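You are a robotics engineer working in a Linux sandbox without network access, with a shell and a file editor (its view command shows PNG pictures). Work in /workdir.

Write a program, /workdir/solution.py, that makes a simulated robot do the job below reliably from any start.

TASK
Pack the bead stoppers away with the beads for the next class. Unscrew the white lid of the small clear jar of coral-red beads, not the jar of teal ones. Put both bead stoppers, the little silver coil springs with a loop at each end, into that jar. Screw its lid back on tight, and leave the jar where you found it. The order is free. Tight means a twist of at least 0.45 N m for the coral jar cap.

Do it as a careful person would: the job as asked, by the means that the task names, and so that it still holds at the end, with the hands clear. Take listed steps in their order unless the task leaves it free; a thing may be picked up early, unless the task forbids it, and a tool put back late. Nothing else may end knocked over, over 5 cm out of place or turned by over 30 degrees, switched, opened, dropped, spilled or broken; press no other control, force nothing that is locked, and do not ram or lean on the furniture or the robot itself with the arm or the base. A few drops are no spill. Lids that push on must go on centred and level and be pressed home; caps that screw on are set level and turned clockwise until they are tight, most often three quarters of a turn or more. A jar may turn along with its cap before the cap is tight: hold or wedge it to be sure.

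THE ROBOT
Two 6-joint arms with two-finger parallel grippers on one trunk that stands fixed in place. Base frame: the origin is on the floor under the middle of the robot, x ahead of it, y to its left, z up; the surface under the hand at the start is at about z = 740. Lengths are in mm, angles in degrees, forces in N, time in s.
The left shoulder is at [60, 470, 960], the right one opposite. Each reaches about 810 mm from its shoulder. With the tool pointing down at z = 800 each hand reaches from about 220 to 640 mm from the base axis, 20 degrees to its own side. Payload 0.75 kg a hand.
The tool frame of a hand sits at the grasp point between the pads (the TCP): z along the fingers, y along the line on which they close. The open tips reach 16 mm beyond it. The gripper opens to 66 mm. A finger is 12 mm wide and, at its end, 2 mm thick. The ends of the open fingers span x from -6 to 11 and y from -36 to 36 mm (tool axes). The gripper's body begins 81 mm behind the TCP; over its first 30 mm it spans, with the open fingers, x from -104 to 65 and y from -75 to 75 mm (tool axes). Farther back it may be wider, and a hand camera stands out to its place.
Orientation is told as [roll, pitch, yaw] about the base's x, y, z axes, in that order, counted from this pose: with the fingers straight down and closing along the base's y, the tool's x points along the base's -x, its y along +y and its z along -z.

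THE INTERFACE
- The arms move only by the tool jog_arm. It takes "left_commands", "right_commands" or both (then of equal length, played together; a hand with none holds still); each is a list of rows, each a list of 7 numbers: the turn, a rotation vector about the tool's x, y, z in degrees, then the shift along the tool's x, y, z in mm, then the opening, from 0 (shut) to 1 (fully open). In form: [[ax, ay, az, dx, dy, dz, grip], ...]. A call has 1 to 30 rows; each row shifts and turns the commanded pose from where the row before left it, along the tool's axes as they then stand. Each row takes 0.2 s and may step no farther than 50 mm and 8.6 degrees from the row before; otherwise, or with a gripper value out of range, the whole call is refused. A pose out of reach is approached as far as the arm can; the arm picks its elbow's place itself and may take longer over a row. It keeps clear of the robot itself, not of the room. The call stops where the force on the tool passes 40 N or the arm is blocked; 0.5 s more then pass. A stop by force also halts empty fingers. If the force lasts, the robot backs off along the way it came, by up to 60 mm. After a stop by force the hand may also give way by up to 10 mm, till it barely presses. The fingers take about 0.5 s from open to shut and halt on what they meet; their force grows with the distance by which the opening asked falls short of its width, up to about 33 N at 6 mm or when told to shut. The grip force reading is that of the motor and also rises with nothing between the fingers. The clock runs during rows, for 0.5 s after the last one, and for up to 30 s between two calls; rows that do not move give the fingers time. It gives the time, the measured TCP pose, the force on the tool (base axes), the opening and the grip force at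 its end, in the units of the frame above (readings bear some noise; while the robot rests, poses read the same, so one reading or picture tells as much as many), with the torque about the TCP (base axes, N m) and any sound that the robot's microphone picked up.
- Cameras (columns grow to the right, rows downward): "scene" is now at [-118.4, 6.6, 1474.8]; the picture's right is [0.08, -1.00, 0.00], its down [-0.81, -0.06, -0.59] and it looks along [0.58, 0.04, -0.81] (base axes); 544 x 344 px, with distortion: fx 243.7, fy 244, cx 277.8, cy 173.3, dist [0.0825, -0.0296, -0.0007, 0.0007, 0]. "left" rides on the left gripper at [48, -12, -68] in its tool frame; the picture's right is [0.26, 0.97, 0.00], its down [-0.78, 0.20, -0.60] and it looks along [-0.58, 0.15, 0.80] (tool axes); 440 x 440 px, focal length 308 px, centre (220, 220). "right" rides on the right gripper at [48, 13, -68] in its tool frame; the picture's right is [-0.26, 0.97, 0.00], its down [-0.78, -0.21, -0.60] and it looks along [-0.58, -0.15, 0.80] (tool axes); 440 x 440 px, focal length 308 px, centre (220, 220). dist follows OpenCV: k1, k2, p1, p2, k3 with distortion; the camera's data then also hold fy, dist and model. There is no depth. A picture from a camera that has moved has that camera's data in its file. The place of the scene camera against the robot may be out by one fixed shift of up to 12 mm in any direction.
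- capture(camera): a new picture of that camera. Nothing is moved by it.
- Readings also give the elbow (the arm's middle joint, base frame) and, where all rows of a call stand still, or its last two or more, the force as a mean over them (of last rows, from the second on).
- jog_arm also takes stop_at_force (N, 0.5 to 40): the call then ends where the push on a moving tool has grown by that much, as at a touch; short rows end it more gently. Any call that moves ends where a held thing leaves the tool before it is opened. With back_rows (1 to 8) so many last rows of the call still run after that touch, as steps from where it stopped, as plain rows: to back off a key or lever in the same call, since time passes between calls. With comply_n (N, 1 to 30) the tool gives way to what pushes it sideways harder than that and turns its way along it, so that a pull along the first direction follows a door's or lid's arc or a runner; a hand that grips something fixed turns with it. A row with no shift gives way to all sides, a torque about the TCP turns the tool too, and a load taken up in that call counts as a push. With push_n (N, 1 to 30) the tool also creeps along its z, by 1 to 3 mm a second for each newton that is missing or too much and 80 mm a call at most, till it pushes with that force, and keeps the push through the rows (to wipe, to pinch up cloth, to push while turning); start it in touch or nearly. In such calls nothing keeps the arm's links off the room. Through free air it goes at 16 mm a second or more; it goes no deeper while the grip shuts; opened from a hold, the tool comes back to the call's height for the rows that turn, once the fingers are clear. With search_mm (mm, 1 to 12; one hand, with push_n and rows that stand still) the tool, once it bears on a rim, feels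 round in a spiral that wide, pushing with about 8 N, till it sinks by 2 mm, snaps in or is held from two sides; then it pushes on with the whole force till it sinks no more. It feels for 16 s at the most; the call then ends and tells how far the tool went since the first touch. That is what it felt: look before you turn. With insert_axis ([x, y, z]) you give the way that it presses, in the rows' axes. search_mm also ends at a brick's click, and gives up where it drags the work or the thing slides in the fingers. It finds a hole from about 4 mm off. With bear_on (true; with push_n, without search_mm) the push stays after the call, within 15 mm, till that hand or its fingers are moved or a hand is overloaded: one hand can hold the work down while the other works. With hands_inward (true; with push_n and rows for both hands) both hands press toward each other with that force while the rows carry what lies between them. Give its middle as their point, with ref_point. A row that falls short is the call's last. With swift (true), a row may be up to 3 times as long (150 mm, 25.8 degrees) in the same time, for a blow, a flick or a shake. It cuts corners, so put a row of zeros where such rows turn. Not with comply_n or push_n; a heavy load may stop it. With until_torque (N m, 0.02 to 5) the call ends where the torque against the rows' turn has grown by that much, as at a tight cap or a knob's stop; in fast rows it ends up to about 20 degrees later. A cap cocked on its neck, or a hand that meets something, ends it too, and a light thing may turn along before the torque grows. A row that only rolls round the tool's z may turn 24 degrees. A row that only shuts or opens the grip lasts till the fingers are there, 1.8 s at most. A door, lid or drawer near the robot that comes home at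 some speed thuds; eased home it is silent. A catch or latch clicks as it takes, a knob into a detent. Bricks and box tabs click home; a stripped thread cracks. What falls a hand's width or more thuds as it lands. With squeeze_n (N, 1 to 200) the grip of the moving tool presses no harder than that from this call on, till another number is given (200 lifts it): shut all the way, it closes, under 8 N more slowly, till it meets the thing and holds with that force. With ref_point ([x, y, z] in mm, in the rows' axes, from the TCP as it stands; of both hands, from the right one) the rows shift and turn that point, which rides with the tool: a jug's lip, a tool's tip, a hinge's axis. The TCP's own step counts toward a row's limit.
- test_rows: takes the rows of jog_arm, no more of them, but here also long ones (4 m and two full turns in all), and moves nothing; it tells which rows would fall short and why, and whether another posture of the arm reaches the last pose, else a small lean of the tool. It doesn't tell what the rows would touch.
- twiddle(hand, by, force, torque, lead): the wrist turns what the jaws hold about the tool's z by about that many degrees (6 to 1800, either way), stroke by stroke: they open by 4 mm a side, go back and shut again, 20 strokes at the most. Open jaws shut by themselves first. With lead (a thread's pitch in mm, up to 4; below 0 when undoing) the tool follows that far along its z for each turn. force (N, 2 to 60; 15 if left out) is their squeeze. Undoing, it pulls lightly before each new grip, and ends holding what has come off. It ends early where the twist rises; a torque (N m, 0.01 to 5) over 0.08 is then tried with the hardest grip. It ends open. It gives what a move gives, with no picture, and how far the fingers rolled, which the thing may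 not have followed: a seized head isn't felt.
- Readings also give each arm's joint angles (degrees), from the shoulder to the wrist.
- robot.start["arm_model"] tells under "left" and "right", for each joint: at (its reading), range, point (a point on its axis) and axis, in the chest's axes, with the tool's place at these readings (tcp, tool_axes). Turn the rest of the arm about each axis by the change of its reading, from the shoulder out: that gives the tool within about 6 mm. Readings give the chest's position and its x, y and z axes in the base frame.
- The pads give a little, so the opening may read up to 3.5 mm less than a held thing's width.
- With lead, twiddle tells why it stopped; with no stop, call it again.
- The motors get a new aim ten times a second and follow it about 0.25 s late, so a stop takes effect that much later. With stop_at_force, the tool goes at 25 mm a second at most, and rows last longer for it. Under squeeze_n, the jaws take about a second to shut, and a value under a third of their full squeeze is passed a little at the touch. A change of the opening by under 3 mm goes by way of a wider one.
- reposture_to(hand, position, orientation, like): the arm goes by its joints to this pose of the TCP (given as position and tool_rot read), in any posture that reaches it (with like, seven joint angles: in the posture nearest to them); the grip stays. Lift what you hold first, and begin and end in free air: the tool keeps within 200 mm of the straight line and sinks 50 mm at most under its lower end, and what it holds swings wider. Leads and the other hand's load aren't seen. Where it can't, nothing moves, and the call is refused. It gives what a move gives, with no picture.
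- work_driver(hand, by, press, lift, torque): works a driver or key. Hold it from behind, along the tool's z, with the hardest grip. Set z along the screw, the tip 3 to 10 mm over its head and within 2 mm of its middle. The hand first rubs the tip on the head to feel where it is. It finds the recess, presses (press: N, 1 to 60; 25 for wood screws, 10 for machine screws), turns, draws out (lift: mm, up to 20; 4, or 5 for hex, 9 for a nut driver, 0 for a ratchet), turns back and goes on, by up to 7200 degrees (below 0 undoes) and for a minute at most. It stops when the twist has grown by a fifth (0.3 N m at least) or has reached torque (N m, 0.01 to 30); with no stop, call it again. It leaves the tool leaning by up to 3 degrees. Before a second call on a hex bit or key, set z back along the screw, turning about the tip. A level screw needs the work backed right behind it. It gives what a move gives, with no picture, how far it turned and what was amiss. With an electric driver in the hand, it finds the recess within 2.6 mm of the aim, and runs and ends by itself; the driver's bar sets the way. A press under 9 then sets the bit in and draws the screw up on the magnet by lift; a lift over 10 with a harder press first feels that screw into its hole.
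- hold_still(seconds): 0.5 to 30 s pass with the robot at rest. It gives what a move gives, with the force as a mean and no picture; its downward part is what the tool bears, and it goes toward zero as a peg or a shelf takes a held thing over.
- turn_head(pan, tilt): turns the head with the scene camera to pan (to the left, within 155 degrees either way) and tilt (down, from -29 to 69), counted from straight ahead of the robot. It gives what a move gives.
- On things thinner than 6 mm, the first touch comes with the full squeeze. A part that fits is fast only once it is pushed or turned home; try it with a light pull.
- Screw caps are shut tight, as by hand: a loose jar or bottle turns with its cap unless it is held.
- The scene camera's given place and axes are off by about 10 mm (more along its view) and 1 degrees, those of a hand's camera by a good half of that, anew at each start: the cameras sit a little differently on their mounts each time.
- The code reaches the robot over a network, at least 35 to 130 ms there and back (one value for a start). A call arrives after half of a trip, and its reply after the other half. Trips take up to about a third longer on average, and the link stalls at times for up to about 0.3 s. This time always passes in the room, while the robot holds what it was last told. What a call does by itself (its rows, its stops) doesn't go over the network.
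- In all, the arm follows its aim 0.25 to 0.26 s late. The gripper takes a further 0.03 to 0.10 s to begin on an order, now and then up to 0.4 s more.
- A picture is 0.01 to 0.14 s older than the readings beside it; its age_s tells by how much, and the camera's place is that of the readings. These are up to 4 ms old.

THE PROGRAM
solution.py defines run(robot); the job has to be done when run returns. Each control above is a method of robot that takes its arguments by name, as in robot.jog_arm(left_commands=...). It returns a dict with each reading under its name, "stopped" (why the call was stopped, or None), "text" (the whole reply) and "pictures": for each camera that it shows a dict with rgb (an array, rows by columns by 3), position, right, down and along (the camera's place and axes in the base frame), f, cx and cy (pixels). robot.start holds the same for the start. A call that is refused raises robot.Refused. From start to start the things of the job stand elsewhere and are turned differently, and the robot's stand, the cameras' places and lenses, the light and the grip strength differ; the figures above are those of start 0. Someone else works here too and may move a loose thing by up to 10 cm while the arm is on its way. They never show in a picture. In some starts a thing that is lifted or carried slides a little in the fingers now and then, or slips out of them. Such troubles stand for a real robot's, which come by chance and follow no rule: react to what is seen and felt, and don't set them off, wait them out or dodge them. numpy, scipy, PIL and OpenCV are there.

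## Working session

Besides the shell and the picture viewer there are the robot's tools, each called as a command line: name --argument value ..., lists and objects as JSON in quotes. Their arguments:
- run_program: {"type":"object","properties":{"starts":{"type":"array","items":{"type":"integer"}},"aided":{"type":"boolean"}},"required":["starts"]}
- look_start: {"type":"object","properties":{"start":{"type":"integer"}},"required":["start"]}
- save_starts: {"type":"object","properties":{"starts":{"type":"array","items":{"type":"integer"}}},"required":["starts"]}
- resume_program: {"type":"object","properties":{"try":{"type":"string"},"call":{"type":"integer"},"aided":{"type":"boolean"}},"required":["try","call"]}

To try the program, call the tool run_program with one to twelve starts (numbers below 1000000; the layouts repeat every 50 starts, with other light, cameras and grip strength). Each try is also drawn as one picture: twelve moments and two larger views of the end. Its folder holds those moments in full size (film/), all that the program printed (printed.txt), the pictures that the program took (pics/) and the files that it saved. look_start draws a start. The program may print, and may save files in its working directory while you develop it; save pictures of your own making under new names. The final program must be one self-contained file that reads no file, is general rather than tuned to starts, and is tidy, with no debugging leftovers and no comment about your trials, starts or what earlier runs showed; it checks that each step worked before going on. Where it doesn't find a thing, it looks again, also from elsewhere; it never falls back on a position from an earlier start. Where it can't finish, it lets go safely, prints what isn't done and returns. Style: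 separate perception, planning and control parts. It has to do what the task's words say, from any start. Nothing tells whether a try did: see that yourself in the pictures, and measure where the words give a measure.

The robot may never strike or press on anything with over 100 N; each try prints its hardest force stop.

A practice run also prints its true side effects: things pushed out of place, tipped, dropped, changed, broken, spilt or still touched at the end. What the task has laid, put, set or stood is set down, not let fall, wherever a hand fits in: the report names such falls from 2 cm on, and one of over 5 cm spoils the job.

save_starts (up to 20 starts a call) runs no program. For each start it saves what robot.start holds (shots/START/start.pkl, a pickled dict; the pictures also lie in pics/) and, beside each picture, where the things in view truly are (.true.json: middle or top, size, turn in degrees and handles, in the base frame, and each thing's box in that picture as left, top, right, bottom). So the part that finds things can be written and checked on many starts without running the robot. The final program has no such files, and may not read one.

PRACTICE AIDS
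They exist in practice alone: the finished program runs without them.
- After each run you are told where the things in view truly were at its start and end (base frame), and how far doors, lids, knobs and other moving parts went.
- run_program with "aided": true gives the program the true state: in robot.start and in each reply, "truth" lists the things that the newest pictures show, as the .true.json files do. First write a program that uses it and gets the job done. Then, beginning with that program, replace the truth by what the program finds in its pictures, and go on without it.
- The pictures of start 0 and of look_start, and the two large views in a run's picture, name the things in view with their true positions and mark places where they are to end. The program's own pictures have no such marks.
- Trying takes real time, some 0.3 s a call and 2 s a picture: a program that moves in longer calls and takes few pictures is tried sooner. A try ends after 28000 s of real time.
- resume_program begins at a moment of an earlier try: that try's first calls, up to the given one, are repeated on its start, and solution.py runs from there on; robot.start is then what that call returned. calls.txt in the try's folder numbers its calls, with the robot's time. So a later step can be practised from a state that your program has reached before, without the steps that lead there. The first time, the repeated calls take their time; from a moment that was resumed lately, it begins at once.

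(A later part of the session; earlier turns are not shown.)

```bash
cd /workdir && cp solution.py final_v11.py && cp -r src src_v11 && md5sum solution.py && python3 -m pyflakes solution.py 2>/dev/null | head; grep -n "open(\|pickle\|truth\|print(" solution.py; awk 'length>120' solution.py | wc -l
```

```text
fd17ce5114dd7959e666396732a46560  solution.py
1294:    def hold_open(self):
1434:    def open(self):
1746:            self.jar.open()
1829:            print(f"Stopped: {trouble}.")
1831:    print(f"Not done: {'; '.join(undone)}." if undone else "Both stoppers are in the jar and its lid is tight.")
0
```

run_program --starts '[140,141,142,143,144,145,146,147,148,149]' --aided false

```text
start 140: the program ran to its end; ended at 332 s after 190 calls; force stops 0; side effects: none; picture: runs/055_start140/film.png
truly, at the start (base frame, mm): coral bead jar middle [350.0, -150.0, 836.0], turned -90.0 degrees; spring bead stopper middle [359.0, 180.0, 745.0], turned -123.0 degrees; spring bead stopper middle [393.0, 49.0, 745.0], turned -171.0 degrees; coral jar cap middle [350.0, -150.0, 869.0], turned -90.0 degrees; acrylic block middle [350.0, -150.0, 770.0], turned -90.0 degrees; silver band ring middle [500.0, 50.0, 742.0], turned -90.0 degrees; silver signet ring middle [500.0, 10.0, 744.0], turned -90.0 degrees; repair dish middle [540.0, 160.0, 752.0], turned -90.0 degrees; oval resin pendant middle [530.0, -170.0, 742.0], turned -90.0 degrees; silver bangle middle [570.0, 30.0, 743.0], turned -90.0 degrees; round resin pendant middle [530.0, -110.0, 742.0], turned -90.0 degrees
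truly, at the end (base frame, mm): coral bead jar middle [347.0, -153.0, 836.0], turned -89.0 degrees; spring bead stopper middle [343.0, -157.0, 834.0], turned -66.0 degrees; spring bead stopper middle [350.0, -146.0, 837.0], turned 121.0 degrees; coral jar cap middle [347.0, -153.0, 869.0], turned -17.0 degrees; acrylic block middle [350.0, -150.0, 770.0], turned -90.0 degrees; oval resin pendant middle [530.0, -170.0, 742.0], turned -90.0 degrees; round resin pendant middle [530.0, -110.0, 742.0], turned -90.0 degrees; silver bangle middle [570.0, 30.0, 743.0], turned -90.0 degrees; repair dish middle [540.0, 160.0, 752.0], turned -90.0 degrees; hand mirror middle [585.0, -315.0, 746.0], turned 0.0 degrees; bead dish middle [515.0, 310.0, 757.0], turned -90.0 degrees
truly, parts that move: bead scale tare button slides from 0 (shut) to 2 (open) mm: -0 at the start, -0 to -0 on the way, -0 at the end; cleaner start key slides from 0 (shut) to 2 (open) mm: -0 at the start, -0 to -0 on the way, -0 at the end; 10 dollar key slides from 0 (shut) to 2 (open) mm: -0 at the start, -0 to -0 on the way, -0 at the end; lamp timer key slides from 0 (shut) to 2 (open) mm: -0 at the start, -0 to -0 on the way, -0 at the end; lamp tray slides from 0 (shut) to 100 (open) mm: 0 at the start, 0 to 0 on the way, 0 at the end; turntable plate turns from 0 (shut) to 360 (open) degrees: -0 at the start, -0 to -0 on the way, -0 at the end; turntable key slides from 0 (shut) to 2 (open) mm: -0 at the start, -0 to -0 on the way, -0 at the end; cleaner lid turns from 0 (shut) to 100 (open) degrees: -0 at the start, -0 to -0 on the way, -0 at the end
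Both stoppers are in the jar and its lid is tight.

start 141: the program ran to its end; ended at 326 s after 204 calls; force stops 0; side effects: none; picture: runs/055_start141/film.png
truly, at the start (base frame, mm): coral bead jar middle [450.0, -150.0, 836.0], turned -90.0 degrees; spring bead stopper middle [330.0, 30.0, 745.0], turned -178.0 degrees; spring bead stopper middle [498.0, 82.0, 745.0], turned -80.0 degrees; coral jar cap middle [450.0, -150.0, 869.0], turned -90.0 degrees; acrylic block middle [450.0, -150.0, 770.0], turned -90.0 degrees
truly, at the end (base frame, mm): coral bead jar middle [449.0, -151.0, 836.0], turned -84.0 degrees; spring bead stopper middle [449.0, -156.0, 840.0], turned 121.0 degrees; spring bead stopper middle [439.0, -158.0, 834.0], turned -62.0 degrees; coral jar cap middle [449.0, -151.0, 869.0], turned -14.0 degrees; acrylic block middle [450.0, -150.0, 770.0], turned -90.0 degrees; oval resin pendant middle [630.0, -170.0, 742.0], turned -90.0 degrees; round resin pendant middle [630.0, -110.0, 742.0], turned -90.0 degrees; tool drawer middle [504.0, 92.0, 637.0], slid to 0.0 (shut 0.0, open 340.0); silver bangle middle [670.0, 30.0, 743.0], turned -90.0 degrees; repair dish middle [640.0, 160.0, 752.0], turned -90.0 degrees; hand mirror middle [685.0, -315.0, 746.0], turned 0.0 degrees; packing drawer middle [504.0, -437.0, 637.0], slid to 0.0 (shut 0.0, open 340.0)
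truly, parts that move: tool drawer slides from 0 (shut) to 340 (open) mm: 0 at the start, 0 to 0 on the way, 0 at the end; packing drawer slides from 0 (shut) to 340 (open) mm: 0 at the start, 0 to 0 on the way, 0 at the end; lamp timer key slides from 0 (shut) to 2 (open) mm: -0 at the start, -0 to -0 on the way, -0 at the end; bead scale tare button slides from 0 (shut) to 2 (open) mm: -0 at the start, -0 to -0 on the way, -0 at the end; lamp tray slides from 0 (shut) to 100 (open) mm: 0 at the start, 0 to 0 on the way, 0 at the end; cleaner start key slides from 0 (shut) to 2 (open) mm: -0 at the start, -0 to -0 on the way, -0 at the end; turntable key slides from 0 (shut) to 2 (open) mm: -0 at the start, -0 to -0 on the way, -0 at the end; turntable plate turns from 0 (shut) to 360 (open) degrees: -0 at the start, -0 to -0 on the way, -0 at the end
Both stoppers are in the jar and its lid is tight.

start 142: the program ran to its end; ended at 320 s after 192 calls; force stops 0; side effects: none; picture: runs/055_start142/film.png
truly, at the start (base frame, mm): coral bead jar middle [400.0, -200.0, 836.0], turned -90.0 degrees; spring bead stopper middle [387.0, 82.0, 745.0], turned 19.0 degrees; spring bead stopper middle [453.0, 89.0, 745.0], turned 131.0 degrees; coral jar cap middle [400.0, -200.0, 869.0], turned -90.0 degrees; acrylic block middle [400.0, -200.0, 770.0], turned -90.0 degrees; oval resin pendant middle [580.0, -220.0, 742.0], turned -90.0 degrees; round resin pendant middle [580.0, -160.0, 742.0], turned -90.0 degrees; silver band ring middle [550.0, 0.0, 742.0], turned -90.0 degrees; silver signet ring middle [550.0, -40.0, 744.0], turned -90.0 degrees; repair dish middle [590.0, 110.0, 752.0], turned -90.0 degrees
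truly, at the end (base frame, mm): coral bead jar middle [400.0, -200.0, 836.0], turned -90.0 degrees; spring bead stopper middle [387.0, -208.0, 833.0], turned -69.0 degrees; spring bead stopper middle [404.0, -204.0, 840.0], turned 129.0 degrees; coral jar cap middle [400.0, -200.0, 869.0], turned -28.0 degrees; acrylic block middle [400.0, -200.0, 770.0], turned -90.0 degrees; oval resin pendant middle [580.0, -220.0, 742.0], turned -90.0 degrees; round resin pendant middle [580.0, -160.0, 742.0], turned -90.0 degrees; tool drawer middle [454.0, 42.0, 637.0], slid to 0.0 (shut 0.0, open 340.0); silver bangle middle [620.0, -20.0, 743.0], turned -90.0 degrees; repair dish middle [590.0, 110.0, 752.0], turned -90.0 degrees; hand mirror middle [635.0, -365.0, 746.0], turned 0.0 degrees; bead dish middle [565.0, 260.0, 757.0], turned -90.0 degrees; packing drawer middle [454.0, -487.0, 637.0], slid to 0.0 (shut 0.0, open 340.0)
truly, parts that move: bead scale tare button slides from 0 (shut) to 2 (open) mm: -0 at the start, -0 to -0 on the way, -0 at the end; 10 dollar key slides from 0 (shut) to 2 (open) mm: -0 at the start, -0 to -0 on the way, -0 at the end; packing drawer slides from 0 (shut) to 340 (open) mm: 0 at the start, 0 to 0 on the way, 0 at the end; tool drawer slides from 0 (shut) to 340 (open) mm: 0 at the start, 0 to 0 on the way, 0 at the end; lamp timer key slides from 0 (shut) to 2 (open) mm: -0 at the start, -0 to -0 on the way, -0 at the end; lamp tray slides from 0 (shut) to 100 (open) mm: 0 at the start, 0 to 0 on the way, 0 at the end; cleaner start key slides from 0 (shut) to 2 (open) mm: -0 at the start, -0 to -0 on the way, -0 at the end; turntable key slides from 0 (shut) to 2 (open) mm: -0 at the start, -0 to -0 on the way, -0 at the end
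Both stoppers are in the jar and its lid is tight.

start 143: the program ran to its end; ended at 291 s after 171 calls; force stops 0; side effects: none; picture: runs/055_start143/film.png
truly, at the start (base frame, mm): coral bead jar middle [350.0, -200.0, 836.0], turned -90.0 degrees; spring bead stopper middle [239.0, 15.0, 745.0], turned 23.0 degrees; spring bead stopper middle [396.0, 98.0, 745.0], turned 12.0 degrees; coral jar cap middle [350.0, -200.0, 869.0], turned -90.0 degrees; acrylic block middle [350.0, -200.0, 770.0], turned -90.0 degrees; oval resin pendant middle [530.0, -220.0, 742.0], turned -90.0 degrees; round resin pendant middle [530.0, -160.0, 742.0], turned -90.0 degrees; hand mirror middle [585.0, -365.0, 746.0], turned 0.0 degrees; silver band ring middle [500.0, 0.0, 742.0], turned -90.0 degrees; silver signet ring middle [500.0, -40.0, 744.0], turned -90.0 degrees; repair dish middle [540.0, 110.0, 752.0], turned -90.0 degrees; lamp timer key middle [760.0, -210.0, 826.0], slid to -0.0 (shut 0.0, open 2.0); bead scale middle [585.0, -560.0, 749.0], turned -90.0 degrees; bead dish middle [515.0, 260.0, 757.0], turned -90.0 degrees; bead scale tare button middle [499.0, -615.0, 759.0], slid to -0.0 (shut 0.0, open 2.0); silver bangle middle [570.0, -20.0, 743.0], turned -90.0 degrees
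truly, at the end (base frame, mm): coral bead jar middle [350.0, -200.0, 836.0], turned -91.0 degrees; spring bead stopper middle [360.0, -198.0, 837.0], turned 108.0 degrees; spring bead stopper middle [348.0, -204.0, 834.0], turned -64.0 degrees; coral jar cap middle [350.0, -200.0, 869.0], turned -29.0 degrees; acrylic block middle [350.0, -200.0, 770.0], turned -90.0 degrees; oval resin pendant middle [530.0, -220.0, 742.0], turned -90.0 degrees; round resin pendant middle [530.0, -160.0, 742.0], turned -90.0 degrees; silver bangle middle [570.0, -20.0, 743.0], turned -90.0 degrees; repair dish middle [540.0, 110.0, 752.0], turned -90.0 degrees; hand mirror middle [585.0, -365.0, 746.0], turned 0.0 degrees; lamp timer key middle [760.0, -210.0, 826.0], slid to -0.0 (shut 0.0, open 2.0); bead dish middle [515.0, 260.0, 757.0], turned -90.0 degrees
truly, parts that move: lamp timer key slides from 0 (shut) to 2 (open) mm: -0 at the start, -0 to -0 on the way, -0 at the end; bead scale tare button slides from 0 (shut) to 2 (open) mm: -0 at the start, -0 to -0 on the way, -0 at the end; turntable key slides from 0 (shut) to 2 (open) mm: -0 at the start, -0 to -0 on the way, -0 at the end; 10 dollar key slides from 0 (shut) to 2 (open) mm: -0 at the start, -0 to -0 on the way, -0 at the end; 25 dollar key slides from 0 (shut) to 2 (open) mm: -0 at the start, -0 to -0 on the way, -0 at the end; lamp tray slides from 0 (shut) to 100 (open) mm: 0 at the start, 0 to 0 on the way, 0 at the end; cleaner start key slides from 0 (shut) to 2 (open) mm: -0 at the start, -0 to -0 on the way, -0 at the end; 50 dollar key slides from 0 (shut) to 2 (open) mm: -0 at the start, -0 to -0 on the way, -0 at the end
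Both stoppers are in the jar and its lid is tight.

start 144: the program ran to its end; ended at 296 s after 174 calls; force stops 0; side effects: none; picture: runs/055_start144/film.png
truly, at the start (base frame, mm): coral bead jar middle [350.0, -100.0, 836.0], turned -90.0 degrees; spring bead stopper middle [356.0, 206.0, 745.0], turned 80.0 degrees; spring bead stopper middle [394.0, 118.0, 745.0], turned -44.0 degrees; coral jar cap middle [350.0, -100.0, 869.0], turned -90.0 degrees; acrylic block middle [350.0, -100.0, 770.0], turned -90.0 degrees; silver band ring middle [500.0, 100.0, 742.0], turned -90.0 degrees; silver signet ring middle [500.0, 60.0, 744.0], turned -90.0 degrees; repair dish middle [540.0, 210.0, 752.0], turned -90.0 degrees; silver bangle middle [570.0, 80.0, 743.0], turned -90.0 degrees; oval resin pendant middle [530.0, -120.0, 742.0], turned -90.0 degrees; round resin pendant middle [530.0, -60.0, 742.0], turned -90.0 degrees
truly, at the end (base frame, mm): coral bead jar middle [350.0, -100.0, 836.0], turned -90.0 degrees; spring bead stopper middle [365.0, -100.0, 837.0], turned 92.0 degrees; spring bead stopper middle [346.0, -105.0, 834.0], turned -68.0 degrees; coral jar cap middle [350.0, -100.0, 869.0], turned -26.0 degrees; acrylic block middle [350.0, -100.0, 770.0], turned -90.0 degrees; silver signet ring middle [500.0, 60.0, 744.0], turned -90.0 degrees; silver band ring middle [500.0, 100.0, 742.0], turned -90.0 degrees; round resin pendant middle [530.0, -60.0, 742.0], turned -90.0 degrees; oval resin pendant middle [530.0, -120.0, 742.0], turned -90.0 degrees; silver bangle middle [570.0, 80.0, 743.0], turned -90.0 degrees; repair dish middle [540.0, 210.0, 752.0], turned -90.0 degrees; hand mirror middle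 [585.0, -265.0, 746.0], turned 0.0 degrees; bead dish middle [515.0, 360.0, 757.0], turned -90.0 degrees
truly, parts that move: bead scale tare button slides from 0 (shut) to 2 (open) mm: -0 at the start, -0 to -0 on the way, -0 at the end; turntable key slides from 0 (shut) to 2 (open) mm: -0 at the start, -0 to -0 on the way, -0 at the end; 10 dollar key slides from 0 (shut) to 2 (open) mm: -0 at the start, -0 to -0 on the way, -0 at the end; lamp timer key slides from 0 (shut) to 2 (open) mm: -0 at the start, -0 to -0 on the way, -0 at the end; lamp tray slides from 0 (shut) to 100 (open) mm: 0 at the start, 0 to 0 on the way, 0 at the end; cleaner start key slides from 0 (shut) to 2 (open) mm: -0 at the start, -0 to -0 on the way, -0 at the end
Both stoppers are in the jar and its lid is tight.

start 145: the program ran to its end; ended at 285 s after 170 calls; force stops 0; side effects: none; picture: runs/055_start145/film.png
truly, at the start (base frame, mm): coral bead jar middle [350.0, -150.0, 836.0], turned -90.0 degrees; spring bead stopper middle [317.0, 99.0, 745.0], turned -121.0 degrees; spring bead stopper middle [392.0, 146.0, 745.0], turned -178.0 degrees; coral jar cap middle [350.0, -150.0, 869.0], turned -90.0 degrees; acrylic block middle [350.0, -150.0, 770.0], turned -90.0 degrees; oval resin pendant middle [530.0, -170.0, 742.0], turned -90.0 degrees; round resin pendant middle [530.0, -110.0, 742.0], turned -90.0 degrees; silver band ring middle [500.0, 50.0, 742.0], turned -90.0 degrees; silver signet ring middle [500.0, 10.0, 744.0], turned -90.0 degrees; repair dish middle [540.0, 160.0, 752.0], turned -90.0 degrees
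truly, at the end (base frame, mm): coral bead jar middle [350.0, -150.0, 836.0], turned -90.0 degrees; spring bead stopper middle [338.0, -150.0, 832.0], turned -98.0 degrees; spring bead stopper middle [350.0, -153.0, 835.0], turned 111.0 degrees; coral jar cap middle [350.0, -150.0, 869.0], turned -37.0 degrees; acrylic block middle [350.0, -150.0, 770.0], turned -90.0 degrees; oval resin pendant middle [530.0, -170.0, 742.0], turned -90.0 degrees; round resin pendant middle [530.0, -110.0, 742.0], turned -90.0 degrees; silver bangle middle [570.0, 30.0, 743.0], turned -90.0 degrees; repair dish middle [540.0, 160.0, 752.0], turned -90.0 degrees; hand mirror middle [585.0, -315.0, 746.0], turned 0.0 degrees; bead dish middle [515.0, 310.0, 757.0], turned -90.0 degrees
truly, parts that move: bead scale tare button slides from 0 (shut) to 2 (open) mm: -0 at the start, -0 to -0 on the way, -0 at the end; turntable key slides from 0 (shut) to 2 (open) mm: -0 at the start, -0 to -0 on the way, -0 at the end; 50 dollar key slides from 0 (shut) to 2 (open) mm: -0 at the start, -0 to -0 on the way, -0 at the end; lamp timer key slides from 0 (shut) to 2 (open) mm: -0 at the start, -0 to -0 on the way, -0 at the end; lamp tray slides from 0 (shut) to 100 (open) mm: 0 at the start, 0 to 0 on the way, 0 at the end; cleaner start key slides from 0 (shut) to 2 (open) mm: -0 at the start, -0 to -0 on the way, -0 at the end; turntable plate turns from 0 (shut) to 360 (open) degrees: -0 at the start, -0 to -0 on the way, -0 at the end
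Both stoppers are in the jar and its lid is tight.

start 146: the program ran to its end; ended at 282 s after 176 calls; force stops 0; side effects: none; picture: runs/055_start146/film.png
truly, at the start (base frame, mm): coral bead jar middle [400.0, -200.0, 836.0], turned -90.0 degrees; spring bead stopper middle [292.0, 20.0, 745.0], turned 165.0 degrees; spring bead stopper middle [417.0, 56.0, 745.0], turned -17.0 degrees; coral jar cap middle [400.0, -200.0, 869.0], turned -90.0 degrees; acrylic block middle [400.0, -200.0, 770.0], turned -90.0 degrees; silver band ring middle [550.0, 0.0, 742.0], turned -90.0 degrees; silver signet ring middle [550.0, -40.0, 744.0], turned -90.0 degrees; repair dish middle [590.0, 110.0, 752.0], turned -90.0 degrees
truly, at the end (base frame, mm): coral bead jar middle [398.0, -200.0, 836.0], turned -90.0 degrees; spring bead stopper middle [409.0, -192.0, 837.0], turned 148.0 degrees; spring bead stopper middle [398.0, -207.0, 839.0], turned -63.0 degrees; coral jar cap middle [398.0, -200.0, 869.0], turned -27.0 degrees; acrylic block middle [400.0, -200.0, 770.0], turned -90.0 degrees; oval resin pendant middle [580.0, -220.0, 742.0], turned -90.0 degrees; round resin pendant middle [580.0, -160.0, 742.0], turned -90.0 degrees; tool drawer middle [454.0, 42.0, 637.0], slid to 0.0 (shut 0.0, open 340.0); silver bangle middle [620.0, -20.0, 743.0], turned -90.0 degrees; repair dish middle [590.0, 110.0, 752.0], turned -90.0 degrees; hand mirror middle [635.0, -365.0, 746.0], turned 0.0 degrees; bead dish middle [565.0, 260.0, 757.0], turned -90.0 degrees; packing drawer middle [454.0, -487.0, 637.0], slid to 0.0 (shut 0.0, open 340.0)
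truly, parts that move: tool drawer slides from 0 (shut) to 340 (open) mm: 0 at the start, 0 to 0 on the way, 0 at the end; cleaner start key slides from 0 (shut) to 2 (open) mm: -0 at the start, -0 to -0 on the way, -0 at the end; packing drawer slides from 0 (shut) to 340 (open) mm: 0 at the start, 0 to 0 on the way, 0 at the end; lamp timer key slides from 0 (shut) to 2 (open) mm: -0 at the start, -0 to -0 on the way, -0 at the end; bead scale tare button slides from 0 (shut) to 2 (open) mm: -0 at the start, -0 to -0 on the way, -0 at the end; lamp tray slides from 0 (shut) to 100 (open) mm: 0 at the start, 0 to 0 on the way, 0 at the end; turntable key slides from 0 (shut) to 2 (open) mm: -0 at the start, -0 to -0 on the way, -0 at the end
Both stoppers are in the jar and its lid is tight.

start 147: the program ran to its end; ended at 277 s after 177 calls; force stops 0; side effects: none; picture: runs/055_start147/film.png
truly, at the start (base frame, mm): coral bead jar middle [400.0, -200.0, 836.0], turned -90.0 degrees; spring bead stopper middle [416.0, -16.0, 745.0], turned -143.0 degrees; spring bead stopper middle [483.0, 74.0, 745.0], turned -82.0 degrees; coral jar cap middle [400.0, -200.0, 869.0], turned -90.0 degrees; acrylic block middle [400.0, -200.0, 770.0], turned -90.0 degrees; silver band ring middle [550.0, 0.0, 742.0], turned -90.0 degrees; silver signet ring middle [550.0, -40.0, 744.0], turned -90.0 degrees; oval resin pendant middle [580.0, -220.0, 742.0], turned -90.0 degrees; repair dish middle [590.0, 110.0, 752.0], turned -90.0 degrees; round resin pendant middle [580.0, -160.0, 742.0], turned -90.0 degrees
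truly, at the end (base frame, mm): coral bead jar middle [398.0, -203.0, 836.0], turned -90.0 degrees; spring bead stopper middle [391.0, -197.0, 838.0], turned -144.0 degrees; spring bead stopper middle [395.0, -209.0, 838.0], turned -73.0 degrees; coral jar cap middle [398.0, -203.0, 869.0], turned -27.0 degrees; acrylic block middle [400.0, -200.0, 770.0], turned -90.0 degrees; oval resin pendant middle [580.0, -220.0, 742.0], turned -90.0 degrees; round resin pendant middle [580.0, -160.0, 742.0], turned -90.0 degrees; tool drawer middle [454.0, 42.0, 637.0], slid to 0.0 (shut 0.0, open 340.0); silver bangle middle [620.0, -20.0, 743.0], turned -90.0 degrees; repair dish middle [590.0, 110.0, 752.0], turned -90.0 degrees; hand mirror middle [635.0, -365.0, 746.0], turned 0.0 degrees; packing drawer middle [454.0, -487.0, 637.0], slid to 0.0 (shut 0.0, open 340.0); bead dish middle [565.0, 260.0, 757.0], turned -90.0 degrees
truly, parts that move: tool drawer slides from 0 (shut) to 340 (open) mm: 0 at the start, 0 to 0 on the way, 0 at the end; cleaner start key slides from 0 (shut) to 2 (open) mm: -0 at the start, -0 to -0 on the way, -0 at the end; packing drawer slides from 0 (shut) to 340 (open) mm: 0 at the start, 0 to 0 on the way, 0 at the end; lamp timer key slides from 0 (shut) to 2 (open) mm: -0 at the start, -0 to -0 on the way, -0 at the end; lamp tray slides from 0 (shut) to 100 (open) mm: 0 at the start, 0 to 0 on the way, 0 at the end; 50 dollar key slides from 0 (shut) to 2 (open) mm: -0 at the start, -0 to -0 on the way, -0 at the end; reader OK key slides from 0 (shut) to 2 (open) mm: -0 at the start, -0 to -0 on the way, -0 at the end; bead scale tare button slides from 0 (shut) to 2 (open) mm: -0 at the start, -0 to -0 on the way, -0 at the end
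Both stoppers are in the jar and its lid is tight.

start 148: the program ran to its end; ended at 296 s after 168 calls; force stops 0; side effects: none; picture: runs/055_start148/film.png
truly, at the start (base frame, mm): coral bead jar middle [400.0, -150.0, 836.0], turned -90.0 degrees; spring bead stopper middle [441.0, 157.0, 745.0], turned -99.0 degrees; spring bead stopper middle [493.0, 127.0, 745.0], turned 20.0 degrees; coral jar cap middle [400.0, -150.0, 869.0], turned -90.0 degrees; acrylic block middle [400.0, -150.0, 770.0], turned -90.0 degrees; oval resin pendant middle [580.0, -170.0, 742.0], turned -90.0 degrees; round resin pendant middle [580.0, -110.0, 742.0], turned -90.0 degrees; silver band ring middle [550.0, 50.0, 742.0], turned -90.0 degrees; silver signet ring middle [550.0, 10.0, 744.0], turned -90.0 degrees; repair dish middle [590.0, 160.0, 752.0], turned -90.0 degrees
truly, at the end (base frame, mm): coral bead jar middle [400.0, -153.0, 836.0], turned -87.0 degrees; spring bead stopper middle [404.0, -152.0, 840.0], turned -40.0 degrees; spring bead stopper middle [397.0, -158.0, 834.0], turned -64.0 degrees; coral jar cap middle [400.0, -153.0, 869.0], turned -30.0 degrees; acrylic block middle [400.0, -150.0, 770.0], turned -90.0 degrees; oval resin pendant middle [580.0, -170.0, 742.0], turned -90.0 degrees; round resin pendant middle [580.0, -110.0, 742.0], turned -90.0 degrees; tool drawer middle [454.0, 92.0, 637.0], slid to 0.0 (shut 0.0, open 340.0); silver bangle middle [620.0, 30.0, 743.0], turned -90.0 degrees; repair dish middle [590.0, 160.0, 752.0], turned -90.0 degrees; hand mirror middle [635.0, -315.0, 746.0], turned 0.0 degrees; packing drawer middle [454.0, -437.0, 637.0], slid to 0.0 (shut 0.0, open 340.0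); bead dish middle [565.0, 310.0, 757.0], turned -90.0 degrees
truly, parts that move: packing drawer slides from 0 (shut) to 340 (open) mm: 0 at the start, 0 to 0 on the way, 0 at the end; turntable key slides from 0 (shut) to 2 (open) mm: -0 at the start, -0 to -0 on the way, -0 at the end; tool drawer slides from 0 (shut) to 340 (open) mm: 0 at the start, 0 to 0 on the way, 0 at the end; bead scale tare button slides from 0 (shut) to 2 (open) mm: -0 at the start, -0 to -0 on the way, -0 at the end; lamp timer key slides from 0 (shut) to 2 (open) mm: -0 at the start, -0 to -0 on the way, -0 at the end; lamp tray slides from 0 (shut) to 100 (open) mm: 0 at the start, 0 to 0 on the way, 0 at the end; cleaner start key slides from 0 (shut) to 2 (open) mm: -0 at the start, -0 to -0 on the way, -0 at the end; turntable plate turns from 0 (shut) to 360 (open) degrees: -0 at the start, -0 to -0 on the way, -0 at the end
Both stoppers are in the jar and its lid is tight.

start 149: the program ran to its end; ended at 362 s after 219 calls; force stops 0; side effects: none; picture: runs/055_start149/film.png
truly, at the start (base frame, mm): coral bead jar middle [400.0, -200.0, 836.0], turned -90.0 degrees; spring bead stopper middle [379.0, 29.0, 745.0], turned 143.0 degrees; spring bead stopper middle [489.0, -15.0, 745.0], turned 174.0 degrees; coral jar cap middle [400.0, -200.0, 869.0], turned -90.0 degrees; acrylic block middle [400.0, -200.0, 770.0], turned -90.0 degrees; oval resin pendant middle [580.0, -220.0, 742.0], turned -90.0 degrees; round resin pendant middle [580.0, -160.0, 742.0], turned -90.0 degrees; silver band ring middle [550.0, 0.0, 742.0], turned -90.0 degrees; silver signet ring middle [550.0, -40.0, 744.0], turned -90.0 degrees; repair dish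 middle [590.0, 110.0, 752.0], turned -90.0 degrees
truly, at the end (base frame, mm): coral bead jar middle [400.0, -200.0, 836.0], turned -90.0 degrees; spring bead stopper middle [412.0, -201.0, 850.0], turned 162.0 degrees; spring bead stopper middle [395.0, -198.0, 832.0], turned -34.0 degrees; coral jar cap middle [400.0, -200.0, 869.0], turned -22.0 degrees; acrylic block middle [400.0, -200.0, 770.0], turned -90.0 degrees; teal jar cap middle [650.0, 300.0, 809.0], turned -90.0 degrees; packing drawer middle [454.0, -487.0, 637.0], slid to 0.0 (shut 0.0, open 340.0); bead dish middle [565.0, 260.0, 757.0], turned -90.0 degrees; repair dish middle [590.0, 110.0, 752.0], turned -90.0 degrees; oval resin pendant middle [580.0, -220.0, 742.0], turned -90.0 degrees; teal bead jar middle [650.0, 300.0, 776.0], turned -90.0 degrees; purple bracelet middle [620.0, 455.0, 852.0], turned -90.0 degrees; bead scale middle [635.0, -560.0, 749.0], turned -90.0 degrees; hand mirror middle [635.0, -365.0, 746.0], turned 0.0 degrees; round resin pendant middle [580.0, -160.0, 742.0], turned -90.0 degrees; coin middle [525.0, -705.0, 741.0], turned -90.0 degrees
truly, parts that move: tool drawer slides from 0 (shut) to 340 (open) mm: 0 at the start, 0 to 0 on the way, 0 at the end; bead scale tare button slides from 0 (shut) to 2 (open) mm: -0 at the start, -0 to -0 on the way, -0 at the end; packing drawer slides from 0 (shut) to 340 (open) mm: 0 at the start, 0 to 0 on the way, 0 at the end; lamp timer key slides from 0 (shut) to 2 (open) mm: -0 at the start, -0 to -0 on the way, -0 at the end; lamp tray slides from 0 (shut) to 100 (open) mm: 0 at the start, 0 to 0 on the way, 0 at the end; cleaner start key slides from 0 (shut) to 2 (open) mm: -0 at the start, -0 to -0 on the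 way, -0 at the end; reader OK key slides from 0 (shut) to 2 (open) mm: -0 at the start, -0 to -0 on the way, -0 at the end; turntable key slides from 0 (shut) to 2 (open) mm: -0 at the start, -0 to -0 on the way, -0 at the end
Not done: 1 of 2 stoppers were not seen to go into the jar.
```

```bash
cd /workdir && ls runs/055_start149/pics | grep png | tr '\n' ' '; echo; grep -n "capture\|reposture" runs/055_start149/calls.txt | cut -c1-100 | head -70; grep -n "def changed_area" -A32 src/2*.py; cat dev/sheet.py; for d in runs/055_*; do echo $d $(grep -c reposture_to $d/calls.txt); done
```

```text
000_left.png 000_right.png 000_scene.png 003_left.png 004_scene.png 008_left.png 012_left.png 014_left.png 018_left.png 020_left.png 026_left.png 027_left.png 029_left.png 031_left.png 034_left.png 035_left.png 037_right.png 043_right.png 048_right.png 059_left.png 068_left.png 071_left.png 075_left.png 078_left.png 084_left.png 101_left.png 112_left.png 114_left.png 118_left.png 124_left.png 129_left.png 142_left.png 152_left.png 155_left.png 157_left.png 159_left.png 161_left.png 164_left.png 166_left.png 169_left.png 173_left.png 175_left.png 182_left.png 187_left.png 189_right.png 192_left.png 194_left.png 195_right.png 203_right.png 208_right.png 220_left.png 234_right.png 242_right.png 245_right.png 248_right.png 251_right.png 253_right.png 255_right.png 
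1:1 0.8 s reposture_to
2:2 1.8 s reposture_to
3:3 2.0 s capture
4:4 4.8 s capture
7:7 11.6 s capture
10:10 17.8 s capture
12:12 19.2 s capture
15:15 25.8 s capture
17:17 28.6 s capture
21:21 37.4 s capture
22:22 37.4 s capture
24:24 40.1 s capture
26:26 42.2 s capture
28:28 44.1 s capture
29:29 44.4 s capture
31:31 48.3 s capture
36:36 56.1 s capture
40:40 61.5 s capture
48:48 79.3 s capture
55:55 95.0 s capture
57:57 97.7 s capture
60:60 104.9 s capture
63:63 109.5 s capture
68:68 116.8 s capture
79:79 134.8 s reposture_to
82:82 140.3 s capture
91:91 154.8 s capture
93:93 157.7 s capture
96:96 163.5 s capture
101:101 170.8 s capture
106:106 178.0 s capture
114:114 191.0 s reposture_to
117:117 196.2 s capture
126:126 210.8 s capture
128:128 213.0 s capture
130:130 216.3 s capture
132:132 219.9 s capture
134:134 223.4 s capture
136:136 227.0 s capture
138:138 230.5 s capture
141:141 237.6 s capture
144:144 242.5 s capture
146:146 245.8 s capture
152:152 256.2 s capture
157:157 261.9 s capture
159:159 266.2 s capture
161:161 268.1 s capture
163:163 272.9 s capture
164:164 274.4 s capture
171:171 282.4 s capture
176:176 289.1 s capture
187:187 308.1 s capture
200:200 322.2 s capture
205:205 335.3 s reposture_to
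207:207 339.5 s capture
210:210 345.4 s capture
213:213 350.7 s capture
215:215 354.2 s capture
217:217 358.0 s capture
219:219 362.2 s capture
src/20_perception.py:220:def changed_area(before, after):
src/20_perception.py-221-    """How many square mm within the open jar look different in two like views, each given with its beads' middle."""
src/20_perception.py-222-    (old_view, old_beads), (view, beads) = before, after
src/20_perception.py-223-    old_shades, shades = (np.log(blurred(seen.rgb, 0.8) + 10) for seen in (old_view, view))
src/20_perception.py-224-    inside = view.covered_by(cylinder(beads, BEADS_RADIUS - 1, (8, 40))) & view.clear_mask()
src/20_perception.py-225-    offsets = np.argwhere(inside)[:, ::-1] - view.project(beads + UP * 12)
src/20_perception.py-226-
src/20_perception.py-227-    def changes(x):
src/20_perception.py-228-        pixels = old_view.project(old_beads + UP * 12) + x[:2] + offsets + offsets @ [[x[2], x[3]], [-x[3], x[2]]] / 50
src/20_perception.py-229-        change = shades[inside] - sample(old_shades, pixels)
src/20_perception.py-230-        return change - np.median(change, 0)
src/20_perception.py-231-
src/20_perception.py-232-    alignment = least_squares(lambda x: changes(x)[::3].ravel(), np.zeros(4), loss="cauchy", f_scale=0.08).x
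src/20_perception.py-233-    return (np.abs(changes(alignment)).max(1) > 0.25).sum() * (view.depth(beads + UP * 20) / view.focal[0]) ** 2
src/20_perception.py-234-
src/20_perception.py-235-
src/20_perception.py-236-class Lid:
src/20_perception.py-237-    """The lid's middle and its axis (out of its top), with the share of its outline that the picture confirmed."""
src/20_perception.py-238-
src/20_perception.py-239-    def __init__(self, centre, axis=UP, support=0.0):
src/20_perception.py-240-        self.centre, self.axis, self.support = np.array(centre, float), unit(np.array(axis, float)), support
src/20_perception.py-241-
src/20_perception.py-242-    def rims(self):
src/20_perception.py-243-        circle = ring(1.0, 120) @ turn_onto(UP, self.axis).T
src/20_perception.py-244-        top = LID_HEIGHT / 2
src/20_perception.py-245-        profile = ((LID_RADIUS, -top), (LID_RADIUS, top - LID_BEVEL), (LID_RADIUS - LID_BEVEL, top))
src/20_perception.py-246-        return np.vstack([self.centre + radius * circle + height * self.axis for radius, height in profile])
src/20_perception.py-247-
src/20_perception.py-248-    def outline(self, view, count=90):
src/20_perception.py-249-        """Evenly spread pixels along the lid's silhouette, and their outward normals."""
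src/20_perception.py-250-        hull = cv2.convexHull(view.project(self.rims()).astype(np.float32))[:, 0].astype(float)
src/20_perception.py-251-        hull = np.vstack([hull, hull[:1]])
src/20_perception.py-252-        length = np.r_[0, np.cumsum(np.linalg.norm(np.diff(hull, axis=0), axis=1))]
import sys, glob, os, cv2, numpy as np
d, lo, hi, cols, size = sys.argv[1], int(sys.argv[2]), int(sys.argv[3]), int(sys.argv[4]), int(sys.argv[5])
ims=[]
for f in sorted(glob.glob(d+'/pics/*.png')):
    n=int(os.path.basename(f).split('_')[0])
    if lo<=n<=hi:
        im=cv2.resize(cv2.imread(f),(size,size),interpolation=cv2.INTER_AREA)
        cv2.putText(im,os.path.basename(f)[:-4],(3,14),0,0.5,(255,0,0),2); ims.append(im)
while len(ims)%cols: ims.append(np.zeros_like(ims[0]))
cv2.imwrite(sys.argv[6] if len(sys.argv)>6 else '/workdir/pics/m.png', np.vstack([np.hstack(ims[i:i+cols]) for i in range(0,len(ims),cols)]))
runs/055_start140 4
runs/055_start141 4
runs/055_start142 4
runs/055_start143 4
runs/055_start144 4
runs/055_start145 4
runs/055_start146 4
runs/055_start147 4
runs/055_start148 4
runs/055_start149 5
```

View /workdir/runs/055_start149/film.png

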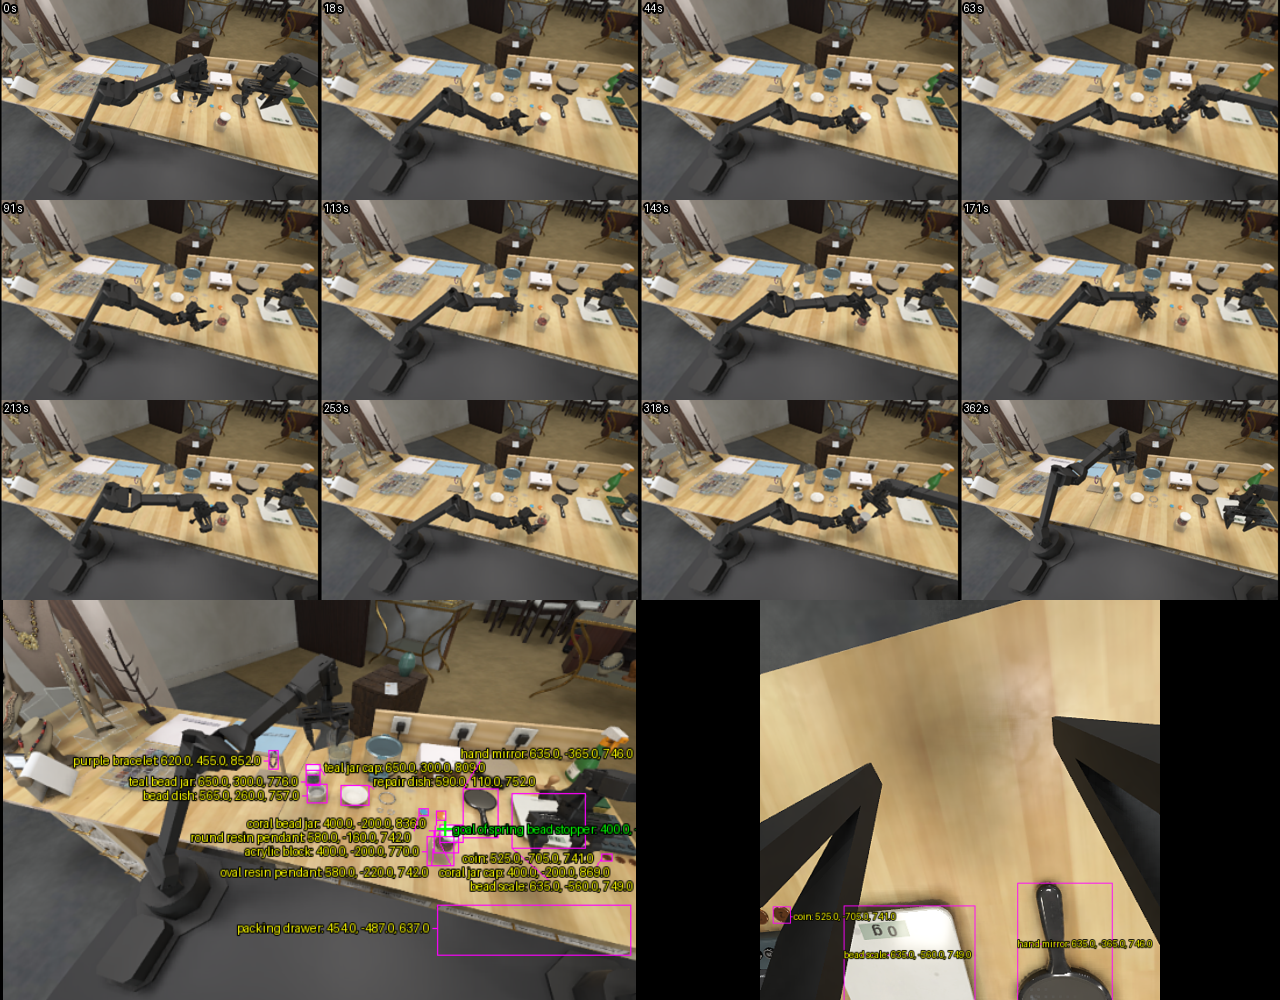

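```bash
cd /workdir && python3 - <<'E'
import cv2,numpy as np
ims=[]
for n in ('068','101','112','142','152','175'):
    im=cv2.imread(f'runs/055_start149/pics/{n}_left.png')
    ims.append(im)
cv2.imwrite('pics/m.png',np.vstack([np.hstack(ims[:3]),np.hstack(ims[3:])]))
E
cat runs/055_start149/pics/152_left.json | head -c 900; echo; cat dev/t_change.py | head -60; cat dev/t_change_data.py
```

```text
{"position": [314.9, -65.9, 937.5], "right": [0.7573, 0.6259, -0.1863], "down": [0.3488, -0.1465, 0.9257], "along": [0.5521, -0.766, -0.3293], "f": 307.6, "cx": 220.0, "cy": 220.0, "age_s": 0.023}
from lib import *
D=pickle.load(open('change.pkl','rb'))
def mk(l): return View(dict(rgb=l['rgb'],f=l['f'],cx=220,cy=220),Pose(*l['cam']),Pose(*l['tool']),l['opening'])
def changed(before,bb,after,ba,thr=(0.15,0.2,0.25,0.3),dbg=False):
    def logs(view): return np.log(blurred(view.rgb,0.8)+10)
    inside=after.covered_by(cylinder(ba,BEADS_RADIUS-1,(8,40)))&after.clear_mask()
    pixels=np.argwhere(inside)[:,::-1].astype(float)
    now,then=sample(logs(after),pixels),logs(before)
    start=before.project(after.at_height_many(pixels,ba[2]+12)-ba+bb) if 0 else None
    middle=after.project(ba+UP*12)
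    def misses(x):
        M=np.array([[1+x[2],-x[3]],[x[3],1+x[2]]])
        d=sample(then,(pixels-middle)@M.T+before.project(bb+UP*12)+x[:2])-now
        return d-np.median(d,0)
    fit=least_squares(lambda x:misses(x)[::3].ravel(),np.zeros(4),loss='cauchy',f_scale=0.08,x_scale=[1,1,.02,.02])
    m=np.abs(misses(fit.x)).max(1); s=(after.depth(ba+UP*20)/after.focal[0])**2
    return [(m>t).sum()*s for t in thr],fit.x
R=[]
t=time.time()
for name,seq in D:
    for (l0,b0,k0),(l1,b1,k1) in zip(seq,seq[1:]):
        v0,v1=mk(l0),mk(l1)
        a,x=changed(v0,b0,v1,b1)
        R.append((k1-k0,metal_area(v1,b1)-metal_area(v0,b0),*a,np.hypot(*x[:2]),l1['time']-l0['time'],name,l1['time']))
print(time.time()-t)
A=np.array([r[:8] for r in R],float)
for k in (0,1):
    m=A[:,0]==k; print(k,m.sum()); print(np.percentile(A[m,1:],[0,2,10,50,90,98,100],axis=0))
print([ (r[8],r[9],round(r[1]),round(r[3])) for r in sorted((r for r in R if r[0]==0),key=lambda r:-r[3])[:10]])
print([ (r[8],r[9],round(r[1]),round(r[3])) for r in sorted((r for r in R if r[0]==1),key=lambda r:r[3])[:10]])
print('neg',[ (r[8][:3]+r[8][9:],round(r[7]),round(r[1]),round(r[4]),round(r[5])) for r in sorted((r for r in R if r[0]==0 and r[7]<150),key=lambda r:-r[4])[:14]])
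print('pos',[ (r[8][:3]+r[8][9:],round(r[7]),round(r[1]),round(r[4]),round(r[5])) for r in sorted((r for r in R if r[0]==1),key=lambda r:r[4])[:8]])
from lib import *
import re,os
D=[]
for d in sorted(glob.glob('/workdir/runs/0[2-4]*_start*')):
    if not (os.path.exists(d+'/views.pkl') and os.path.exists(d+'/trace.txt')): continue
    T=open(d+'/trace.txt').read()
    ins=re.findall(r'^\d+ inspect +\[([^\]]*)\] op ([\d.]+)/[\d.]+ v(\d+)',T,re.M)
    if not ins: continue
    try: V=load(os.path.basename(d))
    except Exception as e: continue
    seq=[]
    for b,op,n in ins:
        v=V[int(n)]
        if float(op)<60 or not v.l['truth']: continue
        jar=true(v,'coral bead jar')
        if not jar: continue
        k=sum(np.hypot(*(np.array(t['centre'])-jar[0]['centre'])[:2])<25 and 810<t['centre'][2]<872 for t in true(v,'spring bead stopper'))
        seq.append((v.l,np.array(b.split(),float),k))
    D.append((os.path.basename(d),seq))
pickle.dump(D,open('/workdir/dev/change.pkl','wb'))
print(len(D),sum(len(s) for _,s in D)); print([(n[:3]+n[9:],[k for *_,k in s]) for n,s in D][-30:])
```

View /workdir/pics/m.png

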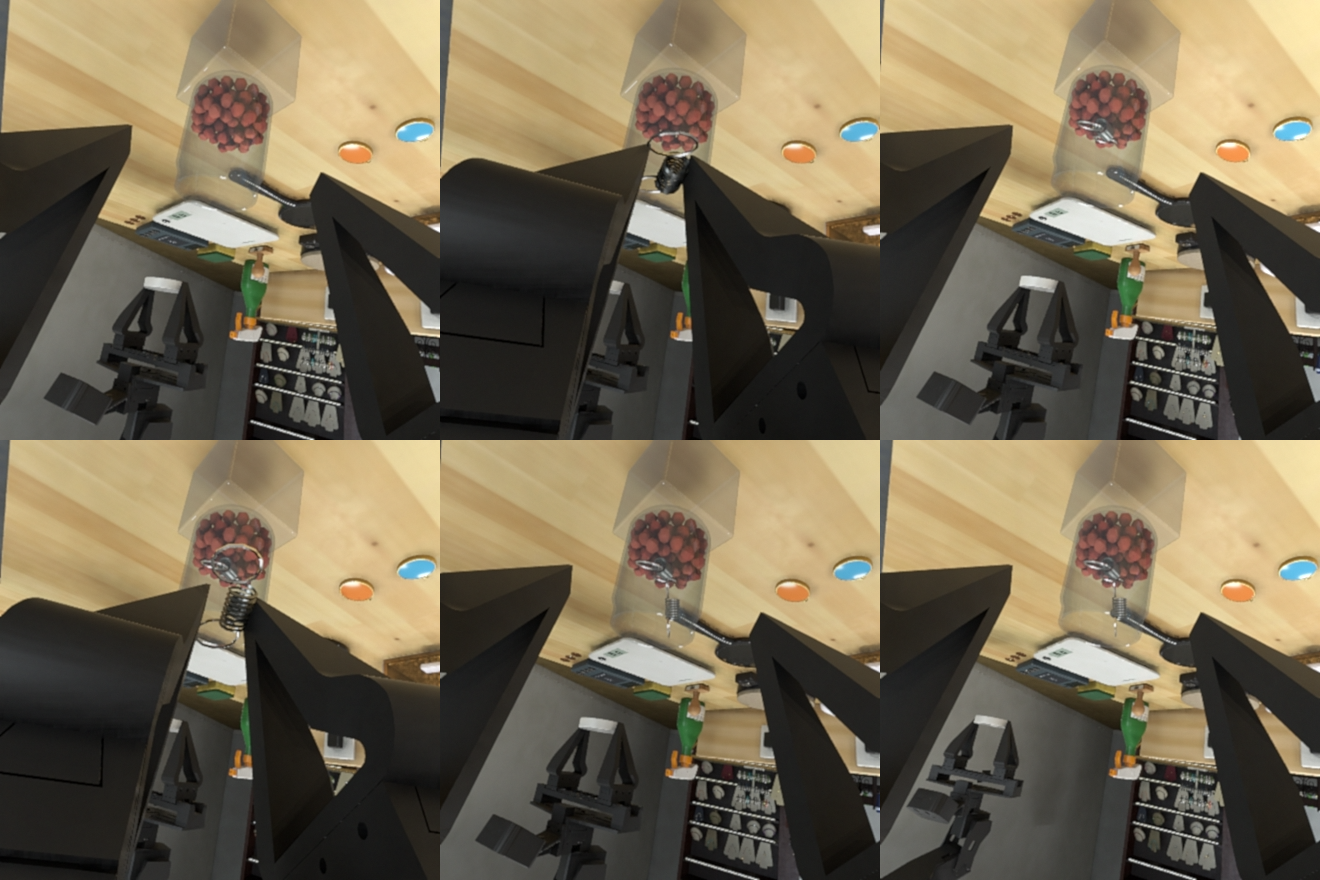

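```bash
cd /workdir && sed -n 1,75p src/20_perception.py && sed -n 150,220p src/20_perception.py
```

```text
# ---------------------------------------------------------------------------------------------------------------------
# Perception
# ---------------------------------------------------------------------------------------------------------------------

UNSEEN = 0.25                           # what a hidden piece of an outline counts, against one that is confirmed
SIGHT = unit(np.array([0.0, -0.25, 1.0]))       # a hand camera's line of sight that passes well clear of the fingers


def stated_camera(picture):
    return Pose(picture["position"], turn(turn_vector(np.array([picture[k] for k in ("right", "down", "along")]).T)))


class View:
    """A picture with its camera's pose and, for a hand camera, the tool's pose and opening."""

    def __init__(self, picture, camera, tool=None, opening=None):
        self.rgb = np.asarray(picture["rgb"], np.float32)
        self.camera, self.tool, self.opening = camera, tool, opening
        self.focal = np.array([picture["f"], picture.get("fy", picture["f"])])
        self.centre = np.array([picture["cx"], picture["cy"]]) - 0.5
        self.distortion = picture.get("dist")
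        self.size = np.array(self.rgb.shape[1::-1])

    def project(self, points):
        local = self.camera.inward(points)
        return self.centre + self.focal * local[..., :2] / np.maximum(local[..., 2:], 1.0)

    def ray(self, pixel):
        plane = (np.asarray(pixel, float) - self.centre) / self.focal
        if self.distortion is not None:
            plane = cv2.undistortPoints(plane.reshape(1, 1, 2), np.eye(3), np.asarray(self.distortion)).ravel()
        return self.camera.R @ np.r_[plane, 1.0]

    def at_height(self, pixel, z):
        ray = self.ray(pixel)
        return self.camera.p + ray * (z - self.camera.p[2]) / min(ray[2], -1e-6)

    def sighted(self, z):
        """The point at height z that the camera is aimed at."""
        return self.at_height(self.project(self.camera.outward(100 * SIGHT)), z)

    def depth(self, point):
        return self.camera.inward(point)[2]

    def covered_by(self, points):
        """True at the pixels that the convex body of these points covers."""
        hull = cv2.convexHull(np.clip(self.project(points), -9000, 9000).round().astype(np.int32))
        return cv2.fillConvexPoly(np.zeros(self.rgb.shape[:2], np.uint8), hull, 1) > 0

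    def clear_mask(self, margin=4):
        """True at the pixels that are off the picture's border and not covered by the own fingers."""
        hidden = np.ones(self.rgb.shape[:2], np.uint8)
        hidden[1:-1, 1:-1] = 0
        if self.tool is not None:
            for side in (-1, 1):
                hidden |= self.covered_by(self.tool.outward(finger_corners(self.opening, side)))
        return cv2.dilate(hidden, np.ones((2 * margin + 1,) * 2, np.uint8)) == 0

    def vivid(self):
        """The picture with its colours stressed, for outlines that show in hue alone."""
        return self.rgb + 2 * blurred(self.rgb - self.rgb.mean(2, keepdims=True), 0.8)


def sample(image, pixels):
    """The image's values at (column, row) places, interpolated."""
    if image.ndim == 3:
        return np.stack([sample(image[..., c], pixels) for c in range(image.shape[2])], -1)
    return map_coordinates(image, [pixels[..., 1], pixels[..., 0]], order=1, mode="constant")


def blurred(image, sigma):
    return cv2.GaussianBlur(image.astype(np.float32), (0, 0), sigma)

# --- The jar and its lid ---------------------------------------------------------------------------------------------

def coral_mask(view):
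    rgb = blurred(view.rgb, 0.8)
    red, green, blue = np.log(rgb + 8).transpose(2, 0, 1)
    return (red - green - 0.9 * np.abs(green - blue) > 0.13) & (rgb[..., 0] > 40) & view.clear_mask(1)


def coral_patches(view, z):
    """The coral patches that have about the size of a jar's beads, as place at height z and pixels; likeliest first."""
    mask = cv2.morphologyEx(coral_mask(view).astype(np.uint8), cv2.MORPH_CLOSE, np.ones((5, 5), np.uint8))
    count, labels, stats, centres = cv2.connectedComponentsWithStats(mask)
    patches = []
    for label in range(1, count):
        area, point = stats[label, cv2.CC_STAT_AREA], view.at_height(centres[label], z)
        share = area * (view.depth(point) / view.focal[0]) ** 2 / (np.pi * JAR_RADIUS ** 2)
        if area >= 8 and 0.08 < share < 2.0 and view.ray(centres[label])[2] < -0.2:
            patches.append((abs(np.log(share / 0.7)), point, np.argwhere(labels == label)[:, ::-1]))
    return [patch[1:] for patch in sorted(patches, key=lambda patch: patch[0])]


def nearest_beads(view, guess):
    """The middle of the largest coral patch, as far from the camera as the guess; the guess if there is none."""
    count, _, stats, centres = cv2.connectedComponentsWithStats((blurred(coral_mask(view), 4) > 0.5).astype(np.uint8))
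    if count < 2:
        return guess
    return view.camera.p + view.ray(centres[1 + stats[1:, cv2.CC_STAT_AREA].argmax()]) * view.depth(guess)


def ring(radius, count=48):
    angles = np.linspace(0, 2 * np.pi, count, endpoint=False)
    return radius * np.c_[np.cos(angles), np.sin(angles), np.zeros(count)]


def cylinder(centre, radius, heights):
    return np.vstack([centre + ring(radius) + UP * height for height in heights])


def fit_beads(view, guess, pixels, free_axes, most_scatter):
    """The middle of the beads, from the sides and the foot of their pixels; None if these don't fit a jar of them."""
    down = bearing(view.project(guess - UP * 10) - view.project(guess))
    angles = np.radians(down + np.arange(-100, 101, 10))
    directions = np.array([np.cos(angles), np.sin(angles)])
    extents, scale = (pixels @ directions).max(0), view.depth(guess) / view.focal[0]

    def misses(shift):
        outline = view.project(cylinder(guess + shift @ free_axes, BEADS_RADIUS, (-9, 7)))
        return ((outline @ directions).max(0) - extents) * scale

    fit = least_squares(misses, np.zeros(len(free_axes)), loss="soft_l1", f_scale=0.8)
    return guess + fit.x @ free_axes if np.median(np.abs(fit.fun)) < most_scatter else None


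def locate_beads(view, guess, spread):
    """The middle of the beads as seen from above, at the guess's height; None if they don't show."""
    near = [patch for patch in coral_patches(view, guess[2]) if np.linalg.norm(patch[0] - guess) < spread]
    if not near:
        return None
    return fit_beads(view, *max(near, key=lambda patch: len(patch[1])), np.eye(3)[:2], 3.0)


def locate_beads_beside(view, guess):
    """The middle of the beads as seen from close beside the jar, within 10 mm of the guess; else None."""
    mask = coral_mask(view) & view.covered_by(cylinder(guess, BEADS_RADIUS + 4, (-17, 12)))
    pixels = np.argwhere(cv2.morphologyEx(mask.astype(np.uint8), cv2.MORPH_OPEN, np.ones((9, 9), np.uint8)))[:, ::-1]
    beads = fit_beads(view, guess, pixels, np.eye(3), 0.8) if len(pixels) else None
    return beads if beads is not None and np.linalg.norm(beads - guess) < 10 else None


def changed_area(before, after):
```

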